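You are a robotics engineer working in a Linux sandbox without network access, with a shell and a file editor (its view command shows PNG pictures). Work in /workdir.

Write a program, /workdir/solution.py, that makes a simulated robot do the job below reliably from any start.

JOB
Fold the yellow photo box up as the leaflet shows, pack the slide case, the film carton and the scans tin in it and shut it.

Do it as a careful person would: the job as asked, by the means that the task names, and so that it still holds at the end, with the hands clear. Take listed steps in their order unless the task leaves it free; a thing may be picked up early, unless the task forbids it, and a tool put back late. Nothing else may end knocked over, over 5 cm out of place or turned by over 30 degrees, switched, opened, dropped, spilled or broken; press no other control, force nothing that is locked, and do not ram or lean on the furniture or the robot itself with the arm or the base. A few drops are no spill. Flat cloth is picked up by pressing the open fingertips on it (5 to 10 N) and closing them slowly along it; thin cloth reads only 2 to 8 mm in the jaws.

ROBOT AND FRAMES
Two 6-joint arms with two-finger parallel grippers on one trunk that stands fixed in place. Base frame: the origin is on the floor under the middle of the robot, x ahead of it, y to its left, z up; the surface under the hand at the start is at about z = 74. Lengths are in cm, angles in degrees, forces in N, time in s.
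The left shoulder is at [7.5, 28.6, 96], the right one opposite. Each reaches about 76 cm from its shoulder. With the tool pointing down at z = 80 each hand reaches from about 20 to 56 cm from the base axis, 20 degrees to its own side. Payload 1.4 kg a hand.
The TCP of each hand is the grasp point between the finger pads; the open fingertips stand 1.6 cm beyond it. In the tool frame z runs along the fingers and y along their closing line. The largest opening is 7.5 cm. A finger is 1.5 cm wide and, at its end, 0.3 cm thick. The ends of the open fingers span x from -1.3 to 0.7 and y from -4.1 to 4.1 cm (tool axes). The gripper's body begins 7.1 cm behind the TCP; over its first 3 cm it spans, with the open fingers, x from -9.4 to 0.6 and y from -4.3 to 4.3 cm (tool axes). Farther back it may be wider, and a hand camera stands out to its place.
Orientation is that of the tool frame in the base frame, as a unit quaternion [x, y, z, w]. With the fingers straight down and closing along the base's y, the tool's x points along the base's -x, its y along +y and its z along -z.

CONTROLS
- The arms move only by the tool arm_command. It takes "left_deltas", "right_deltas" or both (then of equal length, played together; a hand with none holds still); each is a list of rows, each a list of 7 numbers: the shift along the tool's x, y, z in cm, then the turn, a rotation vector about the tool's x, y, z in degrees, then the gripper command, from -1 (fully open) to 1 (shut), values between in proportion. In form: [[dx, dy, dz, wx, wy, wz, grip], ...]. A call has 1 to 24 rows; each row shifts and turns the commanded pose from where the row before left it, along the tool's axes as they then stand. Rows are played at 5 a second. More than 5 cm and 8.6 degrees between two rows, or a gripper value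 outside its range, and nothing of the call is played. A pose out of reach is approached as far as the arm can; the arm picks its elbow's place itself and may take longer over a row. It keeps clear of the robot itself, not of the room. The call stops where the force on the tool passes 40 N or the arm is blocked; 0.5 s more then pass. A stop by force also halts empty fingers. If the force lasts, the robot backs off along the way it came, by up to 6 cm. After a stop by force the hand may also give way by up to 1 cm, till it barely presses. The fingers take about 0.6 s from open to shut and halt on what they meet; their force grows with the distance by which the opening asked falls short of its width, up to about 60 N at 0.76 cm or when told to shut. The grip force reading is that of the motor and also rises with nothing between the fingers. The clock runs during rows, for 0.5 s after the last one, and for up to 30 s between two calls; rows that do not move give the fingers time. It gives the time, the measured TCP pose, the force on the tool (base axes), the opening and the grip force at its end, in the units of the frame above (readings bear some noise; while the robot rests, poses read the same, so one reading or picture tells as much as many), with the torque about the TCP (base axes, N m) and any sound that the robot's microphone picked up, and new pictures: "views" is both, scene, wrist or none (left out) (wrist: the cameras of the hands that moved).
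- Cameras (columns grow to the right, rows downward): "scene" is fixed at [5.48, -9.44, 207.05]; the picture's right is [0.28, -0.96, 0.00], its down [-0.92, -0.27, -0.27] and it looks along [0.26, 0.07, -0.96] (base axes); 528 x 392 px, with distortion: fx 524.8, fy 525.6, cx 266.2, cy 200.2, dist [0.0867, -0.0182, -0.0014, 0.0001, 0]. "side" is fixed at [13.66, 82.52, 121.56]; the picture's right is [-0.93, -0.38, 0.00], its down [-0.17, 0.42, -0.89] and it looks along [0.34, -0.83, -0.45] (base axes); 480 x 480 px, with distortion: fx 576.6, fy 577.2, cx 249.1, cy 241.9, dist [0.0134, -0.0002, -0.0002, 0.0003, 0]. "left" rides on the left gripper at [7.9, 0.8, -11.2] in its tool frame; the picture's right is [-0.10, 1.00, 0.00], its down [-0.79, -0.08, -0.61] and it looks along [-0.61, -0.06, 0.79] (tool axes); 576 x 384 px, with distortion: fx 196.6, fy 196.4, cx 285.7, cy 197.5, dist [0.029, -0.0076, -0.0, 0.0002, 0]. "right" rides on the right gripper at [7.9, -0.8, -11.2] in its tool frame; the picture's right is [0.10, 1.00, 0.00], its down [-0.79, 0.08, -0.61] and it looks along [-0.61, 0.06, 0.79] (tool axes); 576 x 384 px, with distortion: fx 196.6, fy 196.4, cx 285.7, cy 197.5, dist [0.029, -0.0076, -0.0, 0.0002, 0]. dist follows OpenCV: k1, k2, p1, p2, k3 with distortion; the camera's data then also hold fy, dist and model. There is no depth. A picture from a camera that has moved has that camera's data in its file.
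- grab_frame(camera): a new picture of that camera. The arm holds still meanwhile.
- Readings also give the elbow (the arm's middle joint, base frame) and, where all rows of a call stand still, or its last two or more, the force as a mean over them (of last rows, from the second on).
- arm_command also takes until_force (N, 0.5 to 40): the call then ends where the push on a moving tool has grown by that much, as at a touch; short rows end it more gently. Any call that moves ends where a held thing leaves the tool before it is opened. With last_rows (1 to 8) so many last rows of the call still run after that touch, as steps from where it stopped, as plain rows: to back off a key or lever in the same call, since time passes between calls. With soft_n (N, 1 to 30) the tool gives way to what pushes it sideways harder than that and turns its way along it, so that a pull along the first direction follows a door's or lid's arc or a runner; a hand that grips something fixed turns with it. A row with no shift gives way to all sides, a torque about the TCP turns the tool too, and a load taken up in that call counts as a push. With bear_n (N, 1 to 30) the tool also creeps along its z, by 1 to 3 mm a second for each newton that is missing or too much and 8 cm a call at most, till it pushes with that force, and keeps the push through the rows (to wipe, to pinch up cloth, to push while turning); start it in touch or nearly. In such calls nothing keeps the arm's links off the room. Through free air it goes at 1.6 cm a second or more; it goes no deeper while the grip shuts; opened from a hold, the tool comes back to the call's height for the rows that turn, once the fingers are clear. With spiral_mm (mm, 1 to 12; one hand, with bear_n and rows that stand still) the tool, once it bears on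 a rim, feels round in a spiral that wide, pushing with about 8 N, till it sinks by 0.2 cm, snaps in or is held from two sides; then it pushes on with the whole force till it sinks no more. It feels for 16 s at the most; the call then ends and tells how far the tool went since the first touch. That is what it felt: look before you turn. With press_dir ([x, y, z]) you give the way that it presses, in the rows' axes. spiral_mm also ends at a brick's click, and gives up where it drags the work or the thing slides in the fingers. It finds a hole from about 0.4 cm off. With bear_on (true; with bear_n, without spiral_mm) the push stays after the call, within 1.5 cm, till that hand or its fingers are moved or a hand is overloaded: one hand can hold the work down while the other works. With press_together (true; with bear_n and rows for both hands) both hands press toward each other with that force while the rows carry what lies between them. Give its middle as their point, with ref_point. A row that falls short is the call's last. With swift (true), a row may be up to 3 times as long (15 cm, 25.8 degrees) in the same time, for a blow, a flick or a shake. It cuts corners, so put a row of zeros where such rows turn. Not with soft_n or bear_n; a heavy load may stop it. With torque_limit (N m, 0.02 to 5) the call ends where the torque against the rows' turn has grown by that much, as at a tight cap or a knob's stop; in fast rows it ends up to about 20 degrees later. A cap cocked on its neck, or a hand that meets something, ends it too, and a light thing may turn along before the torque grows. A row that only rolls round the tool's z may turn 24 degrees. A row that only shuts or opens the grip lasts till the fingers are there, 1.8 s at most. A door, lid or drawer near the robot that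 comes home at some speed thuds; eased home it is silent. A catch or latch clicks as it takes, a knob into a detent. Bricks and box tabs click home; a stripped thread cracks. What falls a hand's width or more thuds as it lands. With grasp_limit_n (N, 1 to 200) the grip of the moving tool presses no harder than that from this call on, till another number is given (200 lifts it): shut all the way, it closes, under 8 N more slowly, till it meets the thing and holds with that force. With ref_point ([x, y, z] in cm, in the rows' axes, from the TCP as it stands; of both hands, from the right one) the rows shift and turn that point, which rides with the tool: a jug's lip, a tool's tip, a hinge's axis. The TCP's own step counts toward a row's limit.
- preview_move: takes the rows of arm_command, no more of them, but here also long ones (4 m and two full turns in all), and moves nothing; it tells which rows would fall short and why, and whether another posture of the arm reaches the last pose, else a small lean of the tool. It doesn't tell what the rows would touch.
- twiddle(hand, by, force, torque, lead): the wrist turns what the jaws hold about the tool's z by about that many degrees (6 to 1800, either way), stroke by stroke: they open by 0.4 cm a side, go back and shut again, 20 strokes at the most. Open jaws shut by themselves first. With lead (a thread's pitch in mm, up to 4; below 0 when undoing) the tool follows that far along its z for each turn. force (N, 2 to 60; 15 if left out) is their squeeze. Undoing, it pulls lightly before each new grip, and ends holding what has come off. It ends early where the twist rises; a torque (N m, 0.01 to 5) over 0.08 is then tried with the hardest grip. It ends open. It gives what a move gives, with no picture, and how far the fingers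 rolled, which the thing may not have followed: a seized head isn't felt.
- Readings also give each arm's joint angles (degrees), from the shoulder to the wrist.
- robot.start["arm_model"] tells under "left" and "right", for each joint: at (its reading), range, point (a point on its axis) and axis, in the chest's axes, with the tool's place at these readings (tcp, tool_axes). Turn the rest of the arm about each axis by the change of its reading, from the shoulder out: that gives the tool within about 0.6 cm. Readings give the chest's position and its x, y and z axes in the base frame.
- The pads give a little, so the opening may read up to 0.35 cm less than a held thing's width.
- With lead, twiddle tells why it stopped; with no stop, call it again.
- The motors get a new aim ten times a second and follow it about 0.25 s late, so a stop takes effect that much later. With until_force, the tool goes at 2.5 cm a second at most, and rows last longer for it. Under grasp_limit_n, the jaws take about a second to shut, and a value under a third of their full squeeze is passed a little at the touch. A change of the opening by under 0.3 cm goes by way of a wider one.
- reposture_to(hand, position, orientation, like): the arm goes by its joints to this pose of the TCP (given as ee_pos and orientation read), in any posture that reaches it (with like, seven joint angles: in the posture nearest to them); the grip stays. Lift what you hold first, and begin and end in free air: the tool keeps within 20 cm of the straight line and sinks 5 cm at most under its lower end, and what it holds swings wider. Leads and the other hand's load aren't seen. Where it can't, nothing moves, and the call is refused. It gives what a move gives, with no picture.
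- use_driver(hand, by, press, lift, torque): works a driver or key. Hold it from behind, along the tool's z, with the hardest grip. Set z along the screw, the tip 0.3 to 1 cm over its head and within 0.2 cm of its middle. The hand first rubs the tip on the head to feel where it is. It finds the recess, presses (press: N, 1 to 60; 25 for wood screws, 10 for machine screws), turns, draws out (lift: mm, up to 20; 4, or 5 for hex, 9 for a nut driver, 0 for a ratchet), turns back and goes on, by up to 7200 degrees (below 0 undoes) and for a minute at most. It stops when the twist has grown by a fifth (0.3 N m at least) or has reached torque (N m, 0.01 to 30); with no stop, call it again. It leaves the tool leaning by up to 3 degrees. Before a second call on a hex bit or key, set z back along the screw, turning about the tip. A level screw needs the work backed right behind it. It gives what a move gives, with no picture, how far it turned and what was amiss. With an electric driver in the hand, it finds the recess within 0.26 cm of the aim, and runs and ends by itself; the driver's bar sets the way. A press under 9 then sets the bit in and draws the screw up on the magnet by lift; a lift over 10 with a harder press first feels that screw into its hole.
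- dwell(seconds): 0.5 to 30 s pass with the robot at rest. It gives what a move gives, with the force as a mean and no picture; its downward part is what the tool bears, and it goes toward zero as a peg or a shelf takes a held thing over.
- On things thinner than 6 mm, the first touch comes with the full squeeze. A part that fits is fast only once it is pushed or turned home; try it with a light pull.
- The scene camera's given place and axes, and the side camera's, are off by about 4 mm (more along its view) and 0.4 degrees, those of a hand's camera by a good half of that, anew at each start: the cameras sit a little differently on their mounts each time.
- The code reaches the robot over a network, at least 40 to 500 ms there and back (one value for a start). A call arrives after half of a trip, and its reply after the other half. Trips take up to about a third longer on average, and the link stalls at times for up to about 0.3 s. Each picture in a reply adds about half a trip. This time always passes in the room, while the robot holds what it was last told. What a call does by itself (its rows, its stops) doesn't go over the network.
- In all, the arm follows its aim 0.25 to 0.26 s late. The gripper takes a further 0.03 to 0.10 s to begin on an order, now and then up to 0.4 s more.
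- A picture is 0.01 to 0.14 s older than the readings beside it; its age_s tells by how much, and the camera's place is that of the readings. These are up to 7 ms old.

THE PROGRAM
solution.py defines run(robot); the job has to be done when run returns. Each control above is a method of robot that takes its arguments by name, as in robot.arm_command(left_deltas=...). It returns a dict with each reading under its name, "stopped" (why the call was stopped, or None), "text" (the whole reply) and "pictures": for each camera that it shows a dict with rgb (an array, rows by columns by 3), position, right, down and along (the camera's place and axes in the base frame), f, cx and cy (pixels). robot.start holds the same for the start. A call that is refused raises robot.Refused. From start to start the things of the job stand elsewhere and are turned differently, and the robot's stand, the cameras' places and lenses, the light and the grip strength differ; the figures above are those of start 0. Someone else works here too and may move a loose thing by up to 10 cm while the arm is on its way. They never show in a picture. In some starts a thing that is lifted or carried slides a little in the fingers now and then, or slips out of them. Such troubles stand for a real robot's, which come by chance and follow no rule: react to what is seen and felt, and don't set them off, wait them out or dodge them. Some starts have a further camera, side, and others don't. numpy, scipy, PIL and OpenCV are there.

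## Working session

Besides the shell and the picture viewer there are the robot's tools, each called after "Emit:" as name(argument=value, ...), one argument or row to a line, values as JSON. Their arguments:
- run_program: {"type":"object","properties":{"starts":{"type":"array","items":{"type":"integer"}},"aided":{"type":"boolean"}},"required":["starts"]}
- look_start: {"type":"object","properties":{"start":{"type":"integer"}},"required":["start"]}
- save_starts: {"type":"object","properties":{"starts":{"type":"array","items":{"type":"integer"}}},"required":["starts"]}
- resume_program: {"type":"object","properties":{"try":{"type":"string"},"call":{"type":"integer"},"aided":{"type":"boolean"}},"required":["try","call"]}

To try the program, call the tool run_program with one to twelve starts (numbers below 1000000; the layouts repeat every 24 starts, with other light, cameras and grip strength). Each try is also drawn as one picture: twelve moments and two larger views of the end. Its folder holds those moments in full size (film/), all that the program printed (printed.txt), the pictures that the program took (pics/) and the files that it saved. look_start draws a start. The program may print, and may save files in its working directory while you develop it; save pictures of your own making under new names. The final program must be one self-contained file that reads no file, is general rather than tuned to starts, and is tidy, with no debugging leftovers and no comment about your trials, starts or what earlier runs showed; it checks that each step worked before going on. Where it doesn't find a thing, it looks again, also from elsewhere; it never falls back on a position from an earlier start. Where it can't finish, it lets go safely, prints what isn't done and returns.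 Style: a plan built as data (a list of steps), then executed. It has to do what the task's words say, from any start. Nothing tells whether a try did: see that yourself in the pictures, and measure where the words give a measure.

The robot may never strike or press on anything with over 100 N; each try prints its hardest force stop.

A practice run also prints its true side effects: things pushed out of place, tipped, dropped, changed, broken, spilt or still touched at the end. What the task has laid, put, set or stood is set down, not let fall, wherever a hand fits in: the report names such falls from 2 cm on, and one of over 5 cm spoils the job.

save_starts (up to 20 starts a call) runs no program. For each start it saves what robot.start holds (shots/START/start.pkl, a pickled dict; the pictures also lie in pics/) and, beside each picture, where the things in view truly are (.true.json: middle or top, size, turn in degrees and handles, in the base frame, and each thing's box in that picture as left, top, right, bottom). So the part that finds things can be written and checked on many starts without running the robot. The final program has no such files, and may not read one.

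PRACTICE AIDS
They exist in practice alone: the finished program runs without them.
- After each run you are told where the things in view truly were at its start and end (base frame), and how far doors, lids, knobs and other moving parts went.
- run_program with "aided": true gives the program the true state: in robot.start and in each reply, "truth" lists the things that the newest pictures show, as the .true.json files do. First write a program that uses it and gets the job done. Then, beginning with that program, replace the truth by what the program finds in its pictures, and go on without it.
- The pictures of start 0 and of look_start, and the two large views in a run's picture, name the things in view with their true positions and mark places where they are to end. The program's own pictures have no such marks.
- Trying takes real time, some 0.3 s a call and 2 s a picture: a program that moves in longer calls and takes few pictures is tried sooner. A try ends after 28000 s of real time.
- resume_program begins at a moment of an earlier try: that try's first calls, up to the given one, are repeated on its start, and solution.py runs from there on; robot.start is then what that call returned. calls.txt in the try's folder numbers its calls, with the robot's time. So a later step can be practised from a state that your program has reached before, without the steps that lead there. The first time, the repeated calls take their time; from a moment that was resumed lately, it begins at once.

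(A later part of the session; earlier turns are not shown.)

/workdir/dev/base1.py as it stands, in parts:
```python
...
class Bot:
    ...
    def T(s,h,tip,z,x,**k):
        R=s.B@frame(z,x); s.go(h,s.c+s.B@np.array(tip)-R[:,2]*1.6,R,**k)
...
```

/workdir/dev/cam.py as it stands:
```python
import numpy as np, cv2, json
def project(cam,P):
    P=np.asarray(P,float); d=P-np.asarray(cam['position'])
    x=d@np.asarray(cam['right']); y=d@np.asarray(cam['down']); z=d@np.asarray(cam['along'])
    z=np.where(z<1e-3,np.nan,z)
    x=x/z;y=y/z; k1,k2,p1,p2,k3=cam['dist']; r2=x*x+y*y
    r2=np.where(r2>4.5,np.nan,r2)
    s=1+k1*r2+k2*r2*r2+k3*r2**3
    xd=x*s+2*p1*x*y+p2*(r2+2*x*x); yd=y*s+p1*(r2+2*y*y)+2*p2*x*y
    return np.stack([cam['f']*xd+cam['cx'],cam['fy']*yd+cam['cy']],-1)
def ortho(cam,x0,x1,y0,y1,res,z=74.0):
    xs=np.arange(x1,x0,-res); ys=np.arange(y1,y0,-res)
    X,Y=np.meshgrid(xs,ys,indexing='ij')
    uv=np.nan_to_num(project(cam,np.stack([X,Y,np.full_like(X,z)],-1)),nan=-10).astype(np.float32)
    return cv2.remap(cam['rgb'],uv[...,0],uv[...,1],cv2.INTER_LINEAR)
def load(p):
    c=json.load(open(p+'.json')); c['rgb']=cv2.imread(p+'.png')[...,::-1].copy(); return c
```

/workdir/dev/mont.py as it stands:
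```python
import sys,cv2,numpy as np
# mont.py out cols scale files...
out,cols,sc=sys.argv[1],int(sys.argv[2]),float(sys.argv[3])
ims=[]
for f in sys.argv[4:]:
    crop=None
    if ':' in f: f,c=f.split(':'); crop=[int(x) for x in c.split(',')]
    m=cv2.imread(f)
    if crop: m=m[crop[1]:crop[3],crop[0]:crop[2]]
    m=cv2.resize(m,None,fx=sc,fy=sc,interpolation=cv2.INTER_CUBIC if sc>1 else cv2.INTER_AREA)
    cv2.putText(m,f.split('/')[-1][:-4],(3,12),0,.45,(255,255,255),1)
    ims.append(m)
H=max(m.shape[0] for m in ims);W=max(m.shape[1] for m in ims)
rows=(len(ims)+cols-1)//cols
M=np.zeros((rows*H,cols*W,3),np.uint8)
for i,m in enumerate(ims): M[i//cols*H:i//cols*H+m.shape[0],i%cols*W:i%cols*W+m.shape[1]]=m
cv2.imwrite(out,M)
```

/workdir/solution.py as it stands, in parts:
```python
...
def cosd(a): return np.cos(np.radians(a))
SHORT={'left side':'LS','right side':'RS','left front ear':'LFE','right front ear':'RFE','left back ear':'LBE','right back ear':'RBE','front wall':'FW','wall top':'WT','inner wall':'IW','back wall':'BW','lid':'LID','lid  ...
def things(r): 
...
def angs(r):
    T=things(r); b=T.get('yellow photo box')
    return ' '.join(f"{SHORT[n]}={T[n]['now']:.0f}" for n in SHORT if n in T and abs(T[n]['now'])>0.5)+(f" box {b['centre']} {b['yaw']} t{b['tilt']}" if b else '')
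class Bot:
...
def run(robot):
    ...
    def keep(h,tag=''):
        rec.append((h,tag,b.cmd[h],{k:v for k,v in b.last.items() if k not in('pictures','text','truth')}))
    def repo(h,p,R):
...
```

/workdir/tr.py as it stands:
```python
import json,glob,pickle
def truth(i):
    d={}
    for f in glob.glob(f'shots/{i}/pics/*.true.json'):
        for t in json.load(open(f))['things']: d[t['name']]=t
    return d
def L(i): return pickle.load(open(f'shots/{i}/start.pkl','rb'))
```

Emit:
run_program(
  starts=[9],
  aided=true,
)

```text
start 9: the program ran to its end; ended at 93 s after 80 calls; force stops 3, the hardest at 46 N; side effects: none; picture: runs/006_start9/film.png
truly, at the start (base frame, cm): yellow photo box middle [42.8, 5.9, 74.1], turned -11.0 degrees; slide case middle [33.7, -19.0, 75.1], turned -135.0 degrees; yellow photo box inside top [42.8, 6.1, 74.3], turned -11.0 degrees; film carton middle [52.1, -31.5, 75.9], turned 178.0 degrees; scans tin middle [42.9, -29.9, 74.9], turned 93.0 degrees; yellow photo box left front ear middle [29.6, -1.9, 74.1], turned to -0.0 degrees (shut 90.0, open 0.0); yellow photo box left side middle [31.7, 8.2, 74.1], turned to -0.0 degrees (shut 90.0, open 0.0); yellow photo box front wall middle [40.7, -4.2, 74.1], turned to -0.0 degrees (shut 90.0, open 0.0); yellow photo box wall top middle [40.1, -7.1, 74.1], turned to -0.0 degrees (shut 90.0, open 0.0); yellow photo box left back ear middle [33.7, 18.2, 74.1], turned to 0.0 degrees (shut 90.0, open 0.0); yellow photo box inner wall middle [39.5, -10.0, 74.1], turned to -0.0 degrees (shut 90.0, open 0.0); yellow photo box back wall middle [44.8, 16.1, 74.1], turned to -0.0 degrees (shut 90.0, open 0.0); yellow photo box right front ear middle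 [51.8, -6.4, 74.1], turned to -0.0 degrees (shut 90.0, open 0.0); yellow photo box right side middle [53.9, 3.7, 74.1], turned to -0.0 degrees (shut 90.0, open 0.0); yellow photo box left lid wing middle [36.8, 28.0, 74.1], turned to 0.0 degrees (shut 90.0, open 0.0); yellow photo box lid middle [46.8, 25.7, 74.1], turned to 0.0 degrees (shut 90.0, open 0.0)
truly, at the end (base frame, cm): yellow photo box middle [42.9, 6.0, 74.1], turned -11.0 degrees; slide case middle [33.7, -19.0, 75.1], turned -135.0 degrees; yellow photo box inside top [42.9, 6.2, 74.3], turned -11.0 degrees; film carton middle [52.1, -31.5, 75.9], turned 178.0 degrees; scans tin middle [42.9, -29.9, 74.9], turned 93.0 degrees; yellow photo box inner wall middle [39.7, -10.0, 74.2], turned to -0.0 degrees (shut 90.0, open 0.0); yellow photo box wall top middle [40.3, -7.1, 74.2], turned to -0.0 degrees (shut 90.0, open 0.0); yellow photo box left front ear middle [29.8, -1.9, 74.2], turned to 0.0 degrees (shut 90.0, open 0.0); yellow photo box front wall middle [40.8, -4.1, 74.2], turned to 0.0 degrees (shut 90.0, open 0.0); yellow photo box left lid wing middle [36.9, 28.0, 74.1], turned to -0.0 degrees (shut 90.0, open 0.0); yellow photo box left back ear middle [33.8, 18.3, 74.2], turned to 0.0 degrees (shut 90.0, open 0.0); yellow photo box right front ear middle [51.9, -6.3, 74.2], turned to 0.0 degrees (shut 90.0, open 0.0); yellow photo box lid flap middle [48.6, 34.9, 74.1], turned to -0.0 degrees (shut 90.0, open 0.0); yellow photo box left side middle [31.8, 8.2, 74.2], turned to 0.0 degrees (shut 90.0, open 0.0); yellow photo box lid middle [46.8, 25.7, 74.1], turned to -0.0 degrees (shut 90.0, open 0.0)
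truly, parts that move: yellow photo box left front ear turns from 90 (shut) to 0 (open) degrees: -0 at the start, -0 to -0 on the way, 0 at the end; yellow photo box left side turns from 90 (shut) to 0 (open) degrees: -0 at the start, -0 to -0 on the way, 0 at the end; yellow photo box front wall turns from 90 (shut) to 0 (open) degrees: -0 at the start, -0 to -0 on the way, 0 at the end; yellow photo box wall top turns from 90 (shut) to 0 (open) degrees: -0 at the start, -0 to -0 on the way, -0 at the end; yellow photo box left back ear turns from 90 (shut) to 0 (open) degrees: 0 at the start, 0 to 0 on the way, 0 at the end; yellow photo box inner wall turns from 90 (shut) to 0 (open) degrees: -0 at the start, -0 to -0 on the way, -0 at the end; yellow photo box back wall turns from 90 (shut) to 0 (open) degrees: -0 at the start, -0 to -0 on the way, 0 at the end; yellow photo box right front ear turns from 90 (shut) to 0 (open) degrees: -0 at the start, -0 to -0 on the way, 0 at the end
```

```bash
cd /workdir; d=$(ls -d runs/*|tail -1); grep -v pic $d/log.txt | cut -c1-420 | sed 's/ *box \[.*//' | head -60
```

```text
[0.004, 1.0, -0.005, -0.002] [0.004, 1.0, -0.001, 0.004]
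repo right [-0.14 -0.17  0.04] [0.   0.57 1.95] 1.5
repo left [ 0.11 -0.15 -0.13] [0.34 0.   1.49] 2.5
ce: [2.2, 0.2, 1.1]
right_wrist_torque: [0.0, 0.0, 0.05]
right_finger_gap: 7.49
right_grip_force: 0.1
right_joint angles: [-10.0, 3.6, 0.0, 100.9, 75.8, 90.1, -10.6]
right_elbow: [9.6, -30.61, 122.3]
chest position: [-0.02, -0.01, 96.0]
chest axes: [[1.0, 0.0, 0.0], [0.0, 1.0, 0.0], [0.0, 0.0, 1.0]]
3 l tip [1.54 1.01 4.69] err [-0.65 -0.01  0.19] [-0.47  0.83 -0.7 ] F [-3.6  1.5  0.2] gap 7.49
4 l tip [1.7  1.01 4.66] err [-0.5  -0.    0.17] [-0.21  0.57 -0.6 ] F [-4.1  2.4  0.4] gap 7.49
6 l tip [ 2.07 13.24 10.61] err [0.36 0.28 0.09] [ 0.61 -0.49  2.2 ] F [-3.3 -0.3  0.7] gap 7.49
7 l tip [ 1.72 13.09 10.62] err [0.01 0.12 0.1 ] [ 0.33 -0.14  0.5 ] F [-2.4 -0.4  0.4] gap 7.49
9 l tip [ 6.32 -5.49 13.09] err [ 0.6  -0.36  0.34] [-0.85 -1.9  -1.8 ] F [-5.5  1.7 -1.6] gap 7.49
10 l tip [ 5.74 -5.27 13.01] err [ 0.02 -0.14  0.26] [-0.22 -0.45 -0.4 ] F [-5.7  2.1 -1. ] gap 7.49
12 l tip [-3.34  4.96  4.16] err [-0.14 -0.03 -0.18] [-0.31  0.55  0.3 ] F [ 2.9 -1.3 -0.7] gap 7.49
13 l tip [-3.32  4.95  4.15] err [-0.11 -0.04 -0.19] [-0.21  0.57  0.3 ] F [-0.5  0.  -0.7] gap 7.49
15 l tip [ 1.78  3.9  15.71] err [-0.07 -0.08 -0.26] [-0.59 -0.11  2.1 ] F [ 2.9 -0.9  0.1] gap 7.49
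16 l tip [ 1.84  3.91 15.73] err [-0.01 -0.06 -0.24] [-0.39 -0.08  0.4 ] F [ 3.8 -0.9 -0.9] gap 7.49
18 l tip [2.77 4.55 5.82] err [-0.25  0.44  0.19] [ 0.98 -0.32 -1.3 ] F [-4.2  1.4 -0.6] gap 7.49
19 l tip [2.89 4.33 5.89] err [-0.12  0.22  0.27] [ 0.25 -0.26 -0.3 ] F [-4.8  1.6  0.8] gap 7.49
21 l tip [ 0.02 17.07 14.87] err [ 0.25 -0.06 -0.34] [-0.5  -1.12 -1.2 ] F [ 2.9  1.  -0.7] gap 7.49
22 l tip [-0.24 17.03 15.03] err [-0.01 -0.1  -0.18] [-0.51 -0.51 -0.4 ] F [ 5.1  0.5 -0.6] gap 7.49
24 l tip [ 1.11  7.09 10.79] err [-0.39  4.3   2.09] [-0.65 -0.84 23.8 ] F [-6.3  1.  -1.1] gap 7.49
25 l tip [ 1.15  7.09 10.79] err [-0.36  4.31  2.09] [-0.85 -0.88 23.5 ] F [-6.4  0.6 -0.7] gap 7.49
27 l tip [-12.3   16.44  15.29] err [-5.65  0.79  1.84] [ 0.57  0.72 22.  ] F [1.7 0.7 0.4] gap 7.49
28 l tip [-12.14  16.35  15.28] err [-5.48  0.71  1.84] [ 0.43  0.39 22.7 ] F [2.  1.1 0.7] gap 7.49
30 l tip [-0.63  1.24 11.42] err [2.   3.33 2.01] [ 0.07 -0.9  24.4 ] F [-3.7  0.  -0.5] gap 7.49
31 l tip [-1.01  1.31 11.45] err [1.61 3.41 2.04] [ 0.35 -0.24 23.4 ] F [-3.8 -0.  -0.4] gap 7.49
33 l tip [-0.17  2.45  7.02] err [1.36 3.29 1.94] [-2.2  -1.24 22.  ] F [-4.1  0.8  0.7] gap 7.49
34 l tip [-0.65  2.78  7.2 ] err [0.87 3.62 2.11] [-0.69 -0.13 22.9 ] F [-5.8  2.1  0.2] gap 7.49
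36 l tip [-11.53  19.21  10.34] err [-6.73  0.71  1.96] [-0.94  1.14 21.7 ] F [ 2.7  0.3 -0.7] gap 7.49
37 l tip [-11.41  19.25  10.29] err [-6.6   0.75  1.91] [-0.74  0.67 22.6 ] F [ 3.1  0.6 -1. ] gap 7.49
39 l tip [-32.08  29.55  24.12] err [-12.05  -6.39   1.72] [ 1.02 -0.01 24.4 ] F [-0.4 -0.3 -0.3] gap 7.49
41 r tip [-0.81  6.69 10.21] err [ 0.14 -0.31  0.21] [-0.22 -0.96  0.2 ] F [-2.9 -3.6 -0.1] gap 7.49
42 r tip [-0.9   6.69 10.1 ] err [ 0.06 -0.32  0.1 ] [-0.36 -0.78  0.1 ] F [-3.8 -4.2 -0.8] gap 7.49
44 r tip [ 6.55 -2.82 12.38] err [-0.64  1.06 -0.71] [ 0.59 -0.4  -2.1 ] F [ 2.   1.7 -0.8] gap 7.49
45 r tip [ 5.94 -3.37 12.26] err [-1.25  0.51 -0.83] [-0.68  0.89 -1.7 ] F [ 2.5  2.5 -0.7] gap 7.49
47 r tip [ 4.89 -1.28 12.96] err [ 6.26 -3.44  0.42] [ -5.06   2.99 -44.  ] F [-0.6 -0.3  0.1] gap 7.49
48 r tip [ 4.55 -1.6  12.73] err [ 5.91 -3.76  0.2 ] [ -6.06   3.41 -43.6 ] F [0.5 0.4 0. ] gap 7.49
50 r tip [11.5  -3.97  3.99] err [  4.66 -11.27  -0.19] [ -6.24   6.94 -42.3 ] F [-6.6 -6.5 12.6] gap 7.49
51 r tip [11.77 -3.66  6.15] err [  4.93 -10.95   1.98] [ -5.14   6.03 -41.8 ] F [-2.9 -4.2  1.3] gap 7.49 stopped in row 2 (right hand): the force on the tool passed
53 r tip [11.8  -1.81  7.7 ] err [17.42 -9.21 -6.98] [ 14.2  -24.34 -33.5 ] F [-1.1  0.8 -0.2] gap 7.49
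54 r tip [10.59 -3.01  6.96] err [ 16.21 -10.41  -7.72] [ 10.68 -22.47 -33.5 ] F [ 1.7  2.5 -1.9] gap 7.49
56 r tip [21.14 -9.59  3.36] err [ 16.31 -15.91  -3.83] [ 10.29 -23.06 -33.7 ] F [-1.5 -2.2  1.6] gap 7.49
57 r tip [21.18 -9.37  5.15] err [ 16.35 -15.68  -2.04] [ 12.18 -22.29 -34.5 ] F [-3.4 -1.9  0.9] gap 7.49 stopped in row 2 (right hand): the force on the tool passed
59 r tip [ 8.99 -5.01  4.34] err [16.34 -7.11 -7.03] [ 14.54 -23.46 -32.6 ] F [-3.  -3.4 -0.2] gap 7.49
60 r tip [ 8.7  -5.41  4.21] err [16.05 -7.51 -7.17] [ 13.58 -23.24 -34.1 ] F [-2.8 -3.7  0. ] gap 7.49
62 r tip [ 12.95 -16.35   9.07] err [  8.83 -13.63  -6.08] [ 12.84 -22.56 -35.6 ] F [ 3.   2.4 -0.2] gap 7.49
63 r tip [ 13.08 -16.31   9.11] err [  8.95 -13.59  -6.04] [ 12.98 -22.74 -34.9 ] F [-1.  -1.4 -1. ] gap 7.49
65 r tip [  7.36 -14.06   7.32] err [ 9.85 -9.53 -8.28] [ 13.03 -24.06 -35.4 ] F [-2.7 -2.6  0.8] gap 7.49
66 r tip [  7.36 -14.07   7.32] err [ 9.85 -9.53 -8.27] [ 13.17 -24.23 -35.1 ] F [-2.6 -1.1  1.2] gap 7.49
68 r tip [ 13.08 -21.39   0.76] err [  6.87 -12.36  -4.74] [ 11.14 -18.01 -30.1 ] F [-1.9 -2.3  5.1] gap 7.49 stopped in row 6 (right hand): the force on the tool passed
69 r tip [ 13.08 -21.38   0.85] err [  6.87 -12.35  -4.65] [ 11.22 -18.4  -30.1 ] F [ 3.3  0.5 -0.5] gap 7.49
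71 r tip [ 13.95 -14.64   3.71] err [  9.   -12.98  -3.75] [ 10.95 -16.51 -29.9 ] F [ 0.4 -0.2 -2.5] gap 7.49
72 r tip [ 14.19 -14.79   3.81] err [  9.23 -13.12  -3.65] [ 10.4  -17.33 -30.  ] F [ 0.4  0.2 -2.2] gap 7.49
74 r tip [ 13.91 -19.33   6.84] err [  6.57 -13.46  -3.79] [ 12.8 -18.7 -30.4] F [-3.2 -2.3  0.3] gap 7.49
75 r tip [ 13.63 -19.77   6.81] err [  6.28 -13.9   -3.82] [ 11.31 -18.38 -29.7 ] F [-4.  -2.  -0.1] gap 7.49
```

```bash
cd /workdir; cat > dev/fitkin.py <<'E'
import pickle,numpy as np,sys
sys.path.insert(0,'.')
from tr import *
from scipy.spatial.transform import Rotation as Rot
from scipy.optimize import least_squares
np.set_printoptions(suppress=True,precision=3,linewidth=200)
rec=pickle.load(open('runs/006_start9/rec.pkl','rb'))
D=[(h,r) for h,t,c,r in rec if t!='pic']+[(h,L(i)) for i in range(24) for h in('left','right')]
def rot(ax,a): return Rot.from_euler(ax,a,degrees=True).as_matrix()
def fk(h,q,P):
    s=1 if h=='left' else -1
    r0,l1,a,bb,l4,l5,z0=P[:7]; o=P[7:]
    q1,q2,_,q3,q4,q5,q6=q
    R=rot('z',-s*q1); p=np.array([6,30*s,z0])+R@[r0,0,0]
    R=R@rot('y',q2+o[0]); p=p+R@[0,0,l1]
    R=R@rot('y',q3+o[1]); p=p+R@[a,0,bb]
    R=R@rot('y',q4+o[2]); p=p+R@[0,0,l4]
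    R=R@rot('x',s*(q5-90)*SG)@rot('z',-s*q6)
    return p+R@[0,0,l5],R
for SG in (1,-1):
    def res(P):
        o=[]
        for h,r in D:
            p,R=fk(h,r[h+'_joint angles'],P)
            o+=list(p-r[h+'_ee_pos']-(np.array([0,0,96])-r['chest position']))+list(Rot.from_matrix(R@Rot.from_quat(r[h+'_orientation']).as_matrix().T).as_rotvec(degrees=True)*.3)
        return np.array(o)
    s=least_squares(res,[2,26.4,0,25.2,7.4,16.65,96,0,0,0])
    print(SG,s.x,s.fun.std(),np.abs(s.fun).max())
E
python3 dev/fitkin.py
python3 - <<'E'
import sys; sys.path.insert(0,'dev')
from cam import *
import pickle
rec=pickle.load(open('runs/006_start9/rec.pkl','rb'))
P=[c for h,t,c,r in rec if t=='pic']
ims=[cv2.resize(c['rgb'],None,fx=.55,fy=.55,interpolation=cv2.INTER_AREA) for c in P]
cv2.imwrite('v/a.png',np.vstack([np.hstack(ims[k*6:k*6+6]) for k in range(4)])[...,::-1])
E
```

```text
1 [ -1.734  27.226  25.077   4.934  33.101 -11.659  90.215  -0.826 -97.406  98.365] 3.0168246713872393 17.977304225401333
-1 [ -3.349  27.651  -1.923  26.365  10.535  12.031  91.115   0.602 -15.175  14.75 ] 0.9877076201073763 4.7422576643480205
```

View /workdir/v/a.png

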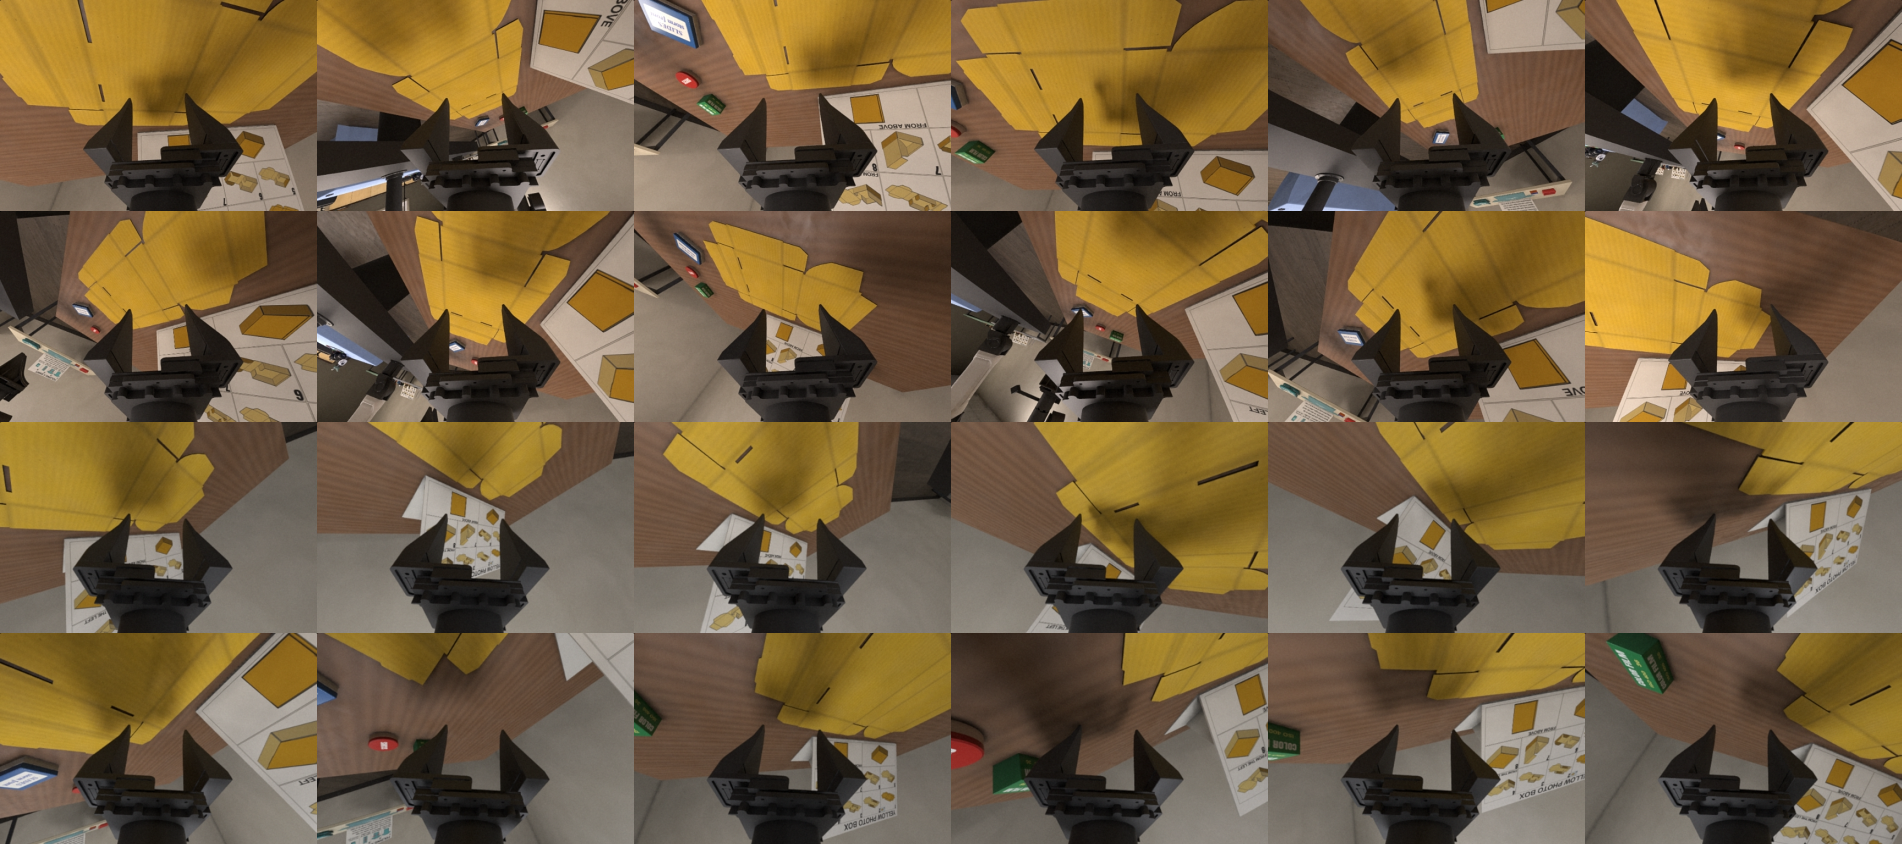

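```bash
cd /workdir; cat >> dev/fitkin.py <<'E'
P=[2,26.4,-6,24.5,7.4,16.65,96,0,0,0]
for h,r in D[::6]:
    p,R=fk(h,r[h+'_joint angles'],P)
    print(h,r[h+'_joint angles'],p-r[h+'_ee_pos'],Rot.from_matrix(R@Rot.from_quat(r[h+'_orientation']).as_matrix().T).as_rotvec(degrees=True))
E
python3 dev/fitkin.py
```

```text
1 [ -1.734  27.226  25.077   4.934  33.101 -11.659  90.215  -0.826 -97.406  98.365] 3.0168246713872393 17.977304225401333
-1 [ -3.349  27.651  -1.923  26.365  10.535  12.031  91.115   0.602 -15.175  14.75 ] 0.9877076201073763 4.7422576643480205
right [-10.0, 3.7, 0.0, 100.9, 75.9, 90.1, -12.0] [ 4.414  0.155 -0.114] [-0.001 -0.063  0.053]
left [32.8, 56.6, 0.0, 42.2, 65.8, 84.8, 18.6] [ 4.186 -1.014  0.963] [ 0.049 -0.028 -0.043]
left [23.7, 52.6, 0.0, 65.7, 62.0, 71.2, -61.0] [ 0.524 -4.222  1.211] [-0.033 -0.106 -0.053]
left [-5.4, 1.0, 0.0, 123.9, 41.7, 63.4, 1.2] [4.256 0.44  0.938] [ 0.01  -0.006 -0.136]
left [6.7, 22.1, 0.0, 106.7, 54.5, 96.8, 23.8] [ 4.2    1.3   -0.039] [0.084 0.023 0.075]
right [29.9, 69.5, 0.0, 20.8, 77.6, 70.2, 2.6] [3.836 2.022 0.834] [ 0.025  0.026 -0.009]
right [37.0, 76.3, 0.0, 17.8, 68.6, 99.0, -7.2] [3.071 2.952 1.249] [-0.048 -0.008 -0.006]
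right [23.7, 37.4, 0.0, 87.6, 35.2, 111.8, 80.0] [ 1.787 -3.59   1.817] [-0.005 -0.099  0.143]
right [20.7, 40.0, 0.0, 102.4, -0.4, 94.5, 27.1] [ 3.518 -0.78   2.492] [-0.024  0.039  0.052]
left [44.5, 18.3, 0.0, 78.6, 82.7, 90.3, 44.0] [ 4.422 -0.041  0.009] [ 0.05  -0.038 -0.04 ]
left [44.1, 17.1, 0.0, 91.2, 71.3, 89.5, 43.5] [ 4.397 -0.034 -0.022] [ 0.05   0.056 -0.144]
left [15.1, 19.9, 0.0, 87.4, 72.2, 90.1, 14.6] [ 4.454 -0.007  0.047] [-0.032 -0.165 -0.041]
left [43.1, 14.9, 0.0, 89.2, 75.5, 89.5, 42.4] [ 4.377 -0.05  -0.026] [-0.066  0.045 -0.129]
left [34.9, 22.5, 0.0, 83.9, 73.4, 89.6, 34.4] [ 4.354 -0.054 -0.051] [ 0.016  0.063 -0.043]
left [26.0, 7.3, 0.0, 91.2, 81.2, 90.3, 25.5] [ 4.44  -0.015 -0.031] [ 0.025 -0.057 -0.041]
left [19.8, 18.8, 0.0, 89.0, 71.8, 90.1, 19.2] [ 4.378 -0.072 -0.025] [-0.039  0.048 -0.141]
left [12.5, 8.5, 0.0, 101.8, 69.2, 90.0, 11.9] [ 4.393 -0.047  0.038] [ 0.009 -0.03  -0.027]
```

```bash
cd /workdir; sed -i 's/return p+R@\[0,0,l5\],R/return p+R@[P[10],P[11],l5],R/; s/96,0,0,0\]/96,0,0,0,4.4,0]/; s/for SG in (1,-1)/for SG in (-1,)/; s/\[2,26.4,0,25.2/[2,26.4,-6,24.5/' dev/fitkin.py; python3 dev/fitkin.py | head -3
```

```text
-1 [ 2.026 26.414 -6.428 24.368  7.41  16.617 95.969  0.002  0.982 -0.972  4.405  0.006] 0.021882969713458246 0.07043635622153176
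right [-10.0, 3.7, 0.0, 100.9, 75.9, 90.1, -12.0] [ 0.017  0.001 -0.074] [-0.001 -0.063  0.053]
left [32.8, 56.6, 0.0, 42.2, 65.8, 84.8, 18.6] [ 0.021  0.008 -0.021] [ 0.049 -0.028 -0.043]
```

```bash
cd /workdir; cat > dev/outl.py <<'E'
import sys; sys.path.insert(0,'dev'); sys.path.insert(0,'.')
from cam import *; from tr import *
import pickle
res=0.035
xs=np.arange(15.5,-15.5,-res); ys=np.arange(33,-20.5,-res)
X,Y=np.meshgrid(xs,ys,indexing='ij')
def rect(cam,c,yaw,z=74.27):
    a=np.radians(yaw); P=np.stack([c[0]+np.cos(a)*X-np.sin(a)*Y,c[1]+np.sin(a)*X+np.cos(a)*Y,np.full_like(X,z)],-1)
    uv=np.nan_to_num(project(cam,P),nan=-10).astype(np.float32)
    return cv2.remap(cam['rgb'],uv[...,0],uv[...,1],cv2.INTER_CUBIC)
def yel(m):
    m=m.astype(np.float32); return (m[...,1]-m[...,2])/(m[...,1]+m[...,2]+10)
ims=[]
for i in (1,5,8,9,11,12,15,16,21,4):
    b=truth(i)['yellow photo box']; ims.append(rect(L(i)['pictures']['scene'],b['centre'],b['yaw']))
ref=cv2.GaussianBlur(np.clip(yel(ims[0]),.2,.45),(0,0),4); al=[]
for m in ims:
    W=np.eye(3,dtype=np.float32); g=cv2.GaussianBlur(np.clip(yel(m),.2,.45),(0,0),4)
    W2=np.eye(2,3,dtype=np.float32)
    _,W2=cv2.findTransformECC(cv2.GaussianBlur(ref,(0,0),12),cv2.GaussianBlur(g,(0,0),12),W2,cv2.MOTION_EUCLIDEAN)
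    _,W2=cv2.findTransformECC(ref,g,W2,cv2.MOTION_AFFINE)
    a=cv2.warpAffine(m,W2,m.shape[1::-1],flags=cv2.INTER_LINEAR+cv2.WARP_INVERSE_MAP).astype(np.float32)
    al.append(a*(np.array([200,150,30.])/np.median(a[300:600,700:1100].reshape(-1,3),0))**np.array([1,1,.3]))
M=np.clip(np.median(al,0),0,255).astype(np.uint8).copy()
for x in range(-15,16,5): 
    v=int((15.5-x)/res); cv2.line(M,(0,v),(15,v),(255,255,255),1); cv2.putText(M,str(x),(16,v+4),0,.4,(255,255,255),1)
for y in range(-20,33,5):
    u=int((33-y)/res); cv2.line(M,(u,0),(u,15),(255,255,255),1); cv2.putText(M,str(y),(u,25),0,.4,(255,255,255),1)
cv2.imwrite('v/a.png',M[...,::-1])
E
python3 dev/outl.py
```

```text
(no output)
```

View /workdir/v/a.png

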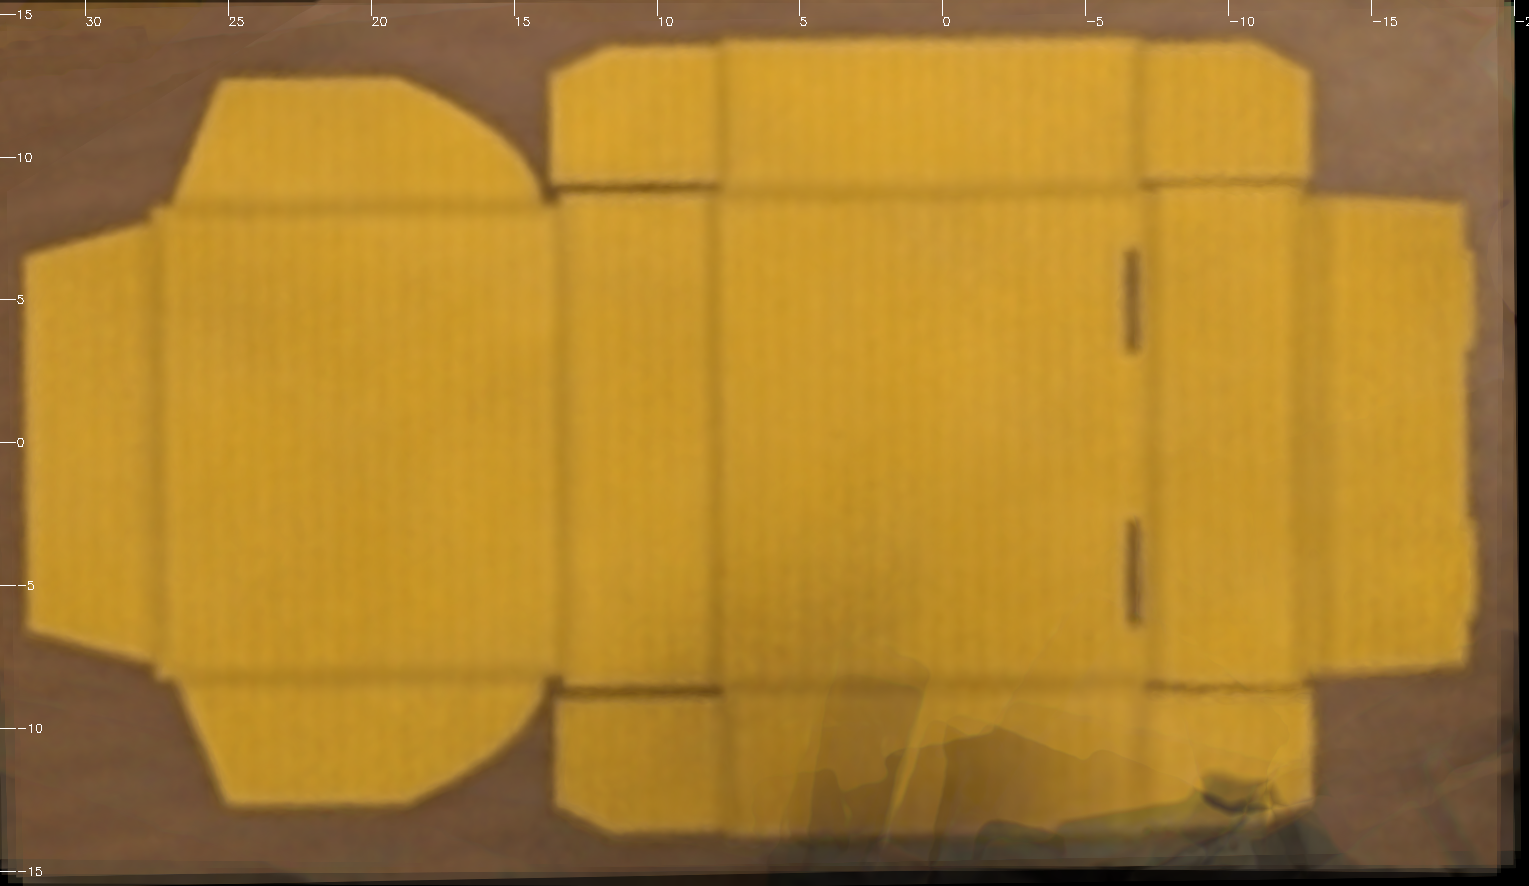

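```bash
cd /workdir; cat > dev/kin.py <<'E'
import numpy as np, cv2, pickle
from scipy.spatial.transform import Rotation as Rot
np.set_printoptions(suppress=True,precision=2,linewidth=200)
def sind(a): return np.sin(np.radians(a))
def cosd(a): return np.cos(np.radians(a))
def Rx(a): c,s=cosd(a),sind(a); return np.array([[1,0,0],[0,c,-s],[0,s,c]])
def Ry(a): c,s=cosd(a),sind(a); return np.array([[c,0,s],[0,1,0],[-s,0,c]])
def Rz(a): c,s=cosd(a),sind(a); return np.array([[c,-s,0],[s,c,0],[0,0,1]])
def RV(v): return Rot.from_rotvec(v,degrees=True).as_matrix()
def rv(R): return Rot.from_matrix(R).as_rotvec(degrees=True)
def frame(z,x):
    z=np.array(z,float); z/=np.linalg.norm(z); x=np.array(x,float); x=x-z*(x@z); x/=np.linalg.norm(x)
    return np.column_stack([x,np.cross(z,x),z])
DOWN=frame([0,0,-1],[-1,0,0])
SIDE={'left':1,'right':-1}
LIM=np.array([[-148,173],[-88,118],[2,175],[-88,88],[2,178],[-118,118.]])
TCP=np.array([4.4,0,16.63])
def fk(h,q,full=False):
    s=SIDE[h]; P=[];A=[]
    p=np.array([6,30.*s,96]); P.append(p); A.append(np.array([0,0,-s]))
    R=Rz(-s*q[0]); p=p+R@[2,0,0]; P.append(p); A.append(R[:,1])
    R=R@Ry(q[1]); p=p+R@[0,0,26.4]; P.append(p); A.append(R[:,1])
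    R=R@Ry(q[2]); p=p+R@[-6,0,24.5]; P.append(p); A.append(R[:,1])
    R=R@Ry(q[3]); p=p+R@[0,0,7.4]; P.append(p); A.append(-s*R[:,0])
    R=R@Rx(-s*(q[4]-90)); P.append(p); A.append(-s*R[:,2])
    R=R@Rz(-s*q[5]); p=p+R@TCP
    return (p,R,np.array(P),np.array(A)) if full else (p,R)
def ik(h,p,R):
    s=SIDE[h]; w=p-R@TCP-[6,30*s,96]
    yaw=np.degrees(np.arctan2(w[1],w[0])); M=Rz(-yaw)@R
    b=np.degrees(np.arcsin(np.clip(-M[1,2],-1,1))); pitch=np.degrees(np.arctan2(M[0,2],M[2,2]))%360; c=np.degrees(np.arctan2(M[1,0],M[1,1]))
    r=np.hypot(w[0],w[1])-2-7.4*sind(pitch); z=w[2]-7.4*cosd(pitch)
    l1,l2=26.4,np.hypot(6,24.5); k=(r*r+z*z-l1*l1-l2*l2)/(2*l1*l2)
    e=np.degrees(np.arccos(np.clip(k,-1,1)))
    q2=np.degrees(np.arctan2(r,z)-np.arctan2(l2*sind(e),l1+l2*cosd(e))); q3=e+np.degrees(np.arctan2(6,24.5))
    q=np.array([-s*yaw,q2,q3,pitch-q2-q3,90-s*b,-s*c])
    m=min((q-LIM[:,0]).min(),(LIM[:,1]-q).min(),e-8 if k<1 else -8-100*(k-1))
    return q,m
def jac(h,q):
    p,R,P,A=fk(h,q,True)
    return np.vstack([np.cross(A,(p-P)/100).T,A.T])
def joints(r,h): return np.delete(np.array(r[h+'_joint angles']),2)
E
cat > dev/idn.py <<'E'
import sys; sys.path.insert(0,'dev')
from kin import *
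rec=pickle.load(open('runs/006_start9/rec.pkl','rb'))
prev={}
for h,t,c,r in rec:
    if t=='pic': continue
    qc,m=ik(h,*c); q=joints(r,h); e=qc-q
    tau=jac(h,q).T@np.r_[r[h+'_contact_force'],r[h+'_wrist_torque']]
    if np.abs(e).max()<5: print(h[0],t[:2],'e',e.round(1),'dq',np.sign(qc-prev.get(h,qc)).astype(int),'tau',tau, int(m))
    prev[h]=qc
E
python3 dev/idn.py
```

```text
r re e [ 0.  -0.2  0.1 -0.4 -0.1  2. ] dq [0 0 0 0 0 0] tau [ 0.24 -0.31 -0.99 -0.56 -0.09 -0.01] 12
l re e [-0.1 -0.5  0.3  0.1 -0.2 -1.6] dq [0 0 0 0 0 0] tau [-0.23 -0.27 -1.09 -0.85  0.08  0.07] 14
l mo e [-0.1  1.  -1.4 -0.1  0.8  0.6] dq [ 1  1 -1 -1  1  1] tau [-0.05  0.59  1.28  1.02  0.   -0.16] 35
l st e [-0.1  0.8 -1.1 -0.   0.4  0.4] dq [0 0 0 0 0 0] tau [-0.29  0.61  1.47  1.19  0.09 -0.21] 35
l mo e [-0.1  0.4 -0.4  1.7 -1.  -2.6] dq [-1 -1  1 -1 -1 -1] tau [ 0.22  0.02  0.87  0.71 -0.1   0.12] 11
l st e [-0.   0.4 -0.4  0.5 -0.5 -0.6] dq [0 0 0 0 0 0] tau [ 0.18  0.09  0.69  0.55 -0.03  0.12] 11
l mo e [-0.1  0.5 -0.4  1.8  0.5  1.7] dq [ 1  1 -1  1  1  1] tau [ 0.46  1.16  1.65  1.37 -0.12 -0.1 ] 20
l st e [-0.2  0.4 -0.2  0.2  0.1  0.3] dq [0 0 0 0 0 0] tau [ 0.32  0.92  1.58  1.46 -0.1  -0.1 ] 20
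l mo e [ 0.1 -0.4  0.2 -0.2  0.4 -0.2] dq [-1 -1  1 -1  1 -1] tau [ 0.1  -0.21 -0.94 -0.74 -0.12  0.11] 42
l st e [ 0.  -0.4  0.2 -0.2  0.3 -0.2] dq [0 0 0 0 0 0] tau [ 0.02  0.39  0.36  0.15 -0.03  0.04] 42
l mo e [ 0.1  0.1 -0.7  1.   0.3 -2. ] dq [ 1 -1 -1  1  1 -1] tau [-0.03 -0.21 -0.85 -0.77  0.01 -0.1 ] 19
l st e [ 0.1  0.1 -0.7  0.8  0.3 -0.4] dq [0 0 0 0 0 0] tau [-0.12  0.14 -0.83 -0.99  0.04 -0.16] 19
l mo e [-0.   0.9 -1.1 -0.1 -1.   1.4] dq [-1  1 -1 -1 -1  1] tau [-0.12  0.96  1.55  1.12  0.1   0.16] 26
l st e [ 0.1  0.8 -0.8  0.  -0.2  0.5] dq [0 0 0 0 0 0] tau [-0.12  0.39  1.36  1.25  0.11  0.17] 26
l mo e [ 0.   0.5 -1.4  1.7  0.6  1.4] dq [-1 -1 -1  1  1  1] tau [-0.41  0.03 -0.65 -0.81  0.06 -0.09] 7
l st e [ 0.1  0.6 -1.5  1.2  0.6  0.6] dq [0 0 0 0 0 0] tau [-0.09 -0.06 -1.13 -1.25  0.03 -0.18] 7
r mo e [ 0.   1.2 -1.5  0.5 -0.7  0.6] dq [ 1  1 -1 -1 -1  1] tau [ 0.34  0.54  1.17  1.04 -0.1  -0.06] 28
r st e [ 0.   1.  -1.4  0.5 -0.7  0.4] dq [0 0 0 0 0 0] tau [ 0.64  1.03  1.65  1.31 -0.18 -0.08] 28
```

```bash
cd /workdir; cat > dev/bot.py <<'E'
LOG=open('log.txt','w')
def log(*a): print(*a,file=LOG,flush=True)
SHORT={'left side':'LS','right side':'RS','left front ear':'LFE','right front ear':'RFE','left back ear':'LBE','right back ear':'RBE','front wall':'FW','wall top':'WT','inner wall':'IW','back wall':'BW','lid':'LID','lid flap':'FLAP','left lid wing':'LW','right lid wing':'RW'}
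def things(r): 
    t=r.get('truth') or []
    if isinstance(t,dict): t=t['things']
    return {x['name'].replace('yellow photo box ',''):x for x in t}
def angs(r):
    T=things(r); b=T.get('yellow photo box')
    return ' '.join(f"{SHORT[n]}={T[n]['now']:.0f}" for n in SHORT if n in T and abs(T[n]['now'])>0.5)+(f" B{b['centre'][0]},{b['centre'][1]},{b['centre'][2]},{b['yaw']:.0f}"+(f" t{b['tilt']}" if b['tilt'] else '') if b else '')
def f1(v): return '['+' '.join(f'{x:.1f}' for x in v)+']'
def f2(v): return '['+' '.join(f'{x:.2f}' for x in v)+']'
TIP=np.array([0,0,1.6])
class Bot:
    def __init__(s,robot):
        s.r=robot; s.last=robot.start; s.n=0
        s.cmd={h:s.pose(h) for h in SIDE}; s.grip={h:float(np.clip(1-s.last[h+'_finger_gap']/3.75,-1,1)) for h in SIDE}
        s.B=np.eye(3); s.c=np.zeros(3); s.dz={h:0 for h in SIDE}
    def pose(s,h):
        return np.array(s.last[h+'_ee_pos'],float),Rot.from_quat(s.last[h+'_orientation']).as_matrix()
    def tip(s,h):
        p,R=s.pose(h); return s.B.T@(p+R@TIP-s.c)-[0,0,s.dz[h]]
    def force(s,h): return s.B.T@s.last.get(h+'_mean force',s.last[h+'_contact_force'])
    def P(s,h,tip,z,x,g=None):
        R=s.B@frame(z,x); return (s.c+s.B@np.array(tip,float)+[0,0,s.dz[h]]-R@TIP,R,g)
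    def play(s,step=3.,turn=8.,n=1,hold=0,left=None,right=None,**k):
        W={h:w for h,w in (('left',left),('right',right)) if w is not None}
        N=len(next(iter(W.values()))); rows={h:[] for h in W}; poses={h:[] for h in W}
        cur={h:s.cmd[h] for h in W}
        for i in range(N):
            m=n
            for h in W:
                p,R,g=W[h][i]; m=max(m,int(np.ceil(max(np.linalg.norm(p-cur[h][0])/step,np.linalg.norm(rv(cur[h][1].T@R))/turn)-1e-6)))
            for h in W:
                p,R,g=W[h][i]; p0,R0=cur[h]; w=rv(R0.T@R); g0=s.grip[h]
                if g is not None: s.grip[h]=g
                for j in range(m):
                    Ri=R0@RV(w*j/m); rows[h].append([*map(float,Ri.T@(p-p0)/m),*map(float,w/m),float(g0+(s.grip[h]-g0)*(j+1)/m)])
                    poses[h].append((p0+(p-p0)*(j+1)/m,R0@RV(w*(j+1)/m)))
                    q,mg=ik(h,*poses[h][-1])
                    if mg<1: log('IK',h,q.round(),mg); raise RuntimeError('reach')
                cur[h]=(p,R)
        for h in W:
            rows[h]+=[[0.]*6+[float(s.grip[h])]]*hold; poses[h]+=[poses[h][-1]]*hold
        M=len(rows[h])
        for i in range(0,M,24):
            before=dict(s.cmd)
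            s.last=s.r.arm_command(**{h+'_deltas':rows[h][i:i+24] for h in W},**k); s.n+=1
            for h in W: s.cmd[h]=poses[h][min(i+24,M)-1]
            if s.last['stopped']:
                for h in W:
                    if 'as far along' in s.last['stopped']:
                        q=s.pose(h)[0]; ch=[before[h]]+poses[h][i:i+24]; best=None
                        for a,b in zip(ch,ch[1:]):
                            d=b[0]-a[0]; t=np.clip((q-a[0])@d/max(d@d,1e-9),0,1); e=np.linalg.norm(a[0]+t*d-q)
                            if best is None or e<best[0]: best=(e,(a[0]+t*d,a[1]@RV(t*rv(a[1].T@b[1]))))
                        s.cmd[h]=best[1]
                    else: s.cmd[h]=s.pose(h)
                break
        for h in W: s.show(h)
        extra=[l for l in s.last['text'].split('\n') if not l.startswith(('left_','right_','time_s','chest','left joints','right joints')) and 'as much as was asked' not in l]
        if extra: log('    !',' | '.join(extra)[:300])
        return s.last['stopped']
    def show(s,h):
        q,Q=s.pose(h); p,R=s.cmd[h]
        log(s.n,h[0],f2(s.tip(h)),'e',f2(s.B.T@(q+Q@TIP-p-R@TIP)),f'{np.linalg.norm(rv(Q@R.T)):.1f}','F',f1(s.force(h)),'g',s.last[h+'_finger_gap'],'STOP' if s.last['stopped'] else '',angs(s.last))
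    def T(s,h,tip,z,x,g=None,**k): return s.play(**{h:[s.P(h,tip,z,x,g)]},**k)
    def rel(s,h,d,g=None,**k):
        p,R=s.cmd[h]; return s.play(**{h:[(p+s.B@np.array(d,float),R,g)]},**k)
    def repo(s,h,p,R,g=None):
        s.last=s.r.reposture_to(hand=h,position=list(map(float,p)),orientation=list(map(float,Rot.from_matrix(R).as_quat()))); s.cmd[h]=(np.array(p,float),R); s.n+=1; s.show(h)
    def pic(s,c):
        r=s.r.grab_frame(camera=c); s.n+=1; log(s.n,'   pic',c,angs(r)); return r
    def dwell(s,t): s.last=s.r.dwell(seconds=t); s.n+=1; log(s.n,'   dwell',t,angs(s.last))
    def setbox(s,r):
        box=things(r)['yellow photo box']; s.c=np.array(box['centre']); s.c[2]=74; s.B=Rz(box['yaw'])
E
cat > mk.sh <<'E'
#!/bin/bash
cat dev/kin.py dev/bot.py "$@" > solution.py
E
cat > lg.sh <<'E'
#!/bin/bash
d=$(ls -d runs/*|tail -1); cat $d/log.txt | cut -c1-${W:-260}; tail -n ${P:-4} $d/printed.txt
E
cat > mo.sh <<'E'
#!/bin/bash
# mo.sh cam cols scale crop [first]
d=${D:-$(ls -d runs/*|tail -1)}; python3 dev/mont.py v/a.png $2 $3 $(for f in $d/pics/*$1.png; do echo $f${4:+:$4}; done | tail -n +${5:-2} | head -n ${6:-100})
E
chmod +x *.sh
cat > dev/e1.py <<'E'
def run(robot):
    b=Bot(robot); b.setbox(robot.start); T=b.T
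    zr=[-.1,.35,-1]; zl=[.3,0,-1]
    b.repo('left',*b.P('left',[-14,10,16],[0,0,-1],[0,1,0])[:2])
    b.repo('right',*b.P('right',[6,-4,16],zr,[0,-1,0])[:2])
    T('right',[6,-4,2],zr,[0,-1,0],g=1)
    T('right',[6,-4,-.9],zr,[0,-1,0],step=.7)
    T('left',[-15,3,2],zl,[0,1,0],g=1,hold=2)
    T('left',[-15,3,-1],zl,[0,1,0],until_force=4,step=.3)
    b.rel('left',[0,0,0],n=2)
    b.dz['left']=b.tip('left')[2]
    for x in (-14.5,-14,-13.5,-13,-12.5): T('left',[x,3,0],zl,[0,1,0])
    b.pic('side'); b.pic('left')
    for a in (10,20,30,45,60,75,90):
        T('left',[-8.65-4.0*cosd(a),3,4.0*sind(a)],zl,[0,1,0],step=.5)
    b.pic('side')
    T('left',[-15,3,3.5],zl,[0,1,0],step=1); b.pic('side')
    b.dwell(10); b.pic('side')
E
./mk.sh dev/e1.py
```

```text
(no output)
```

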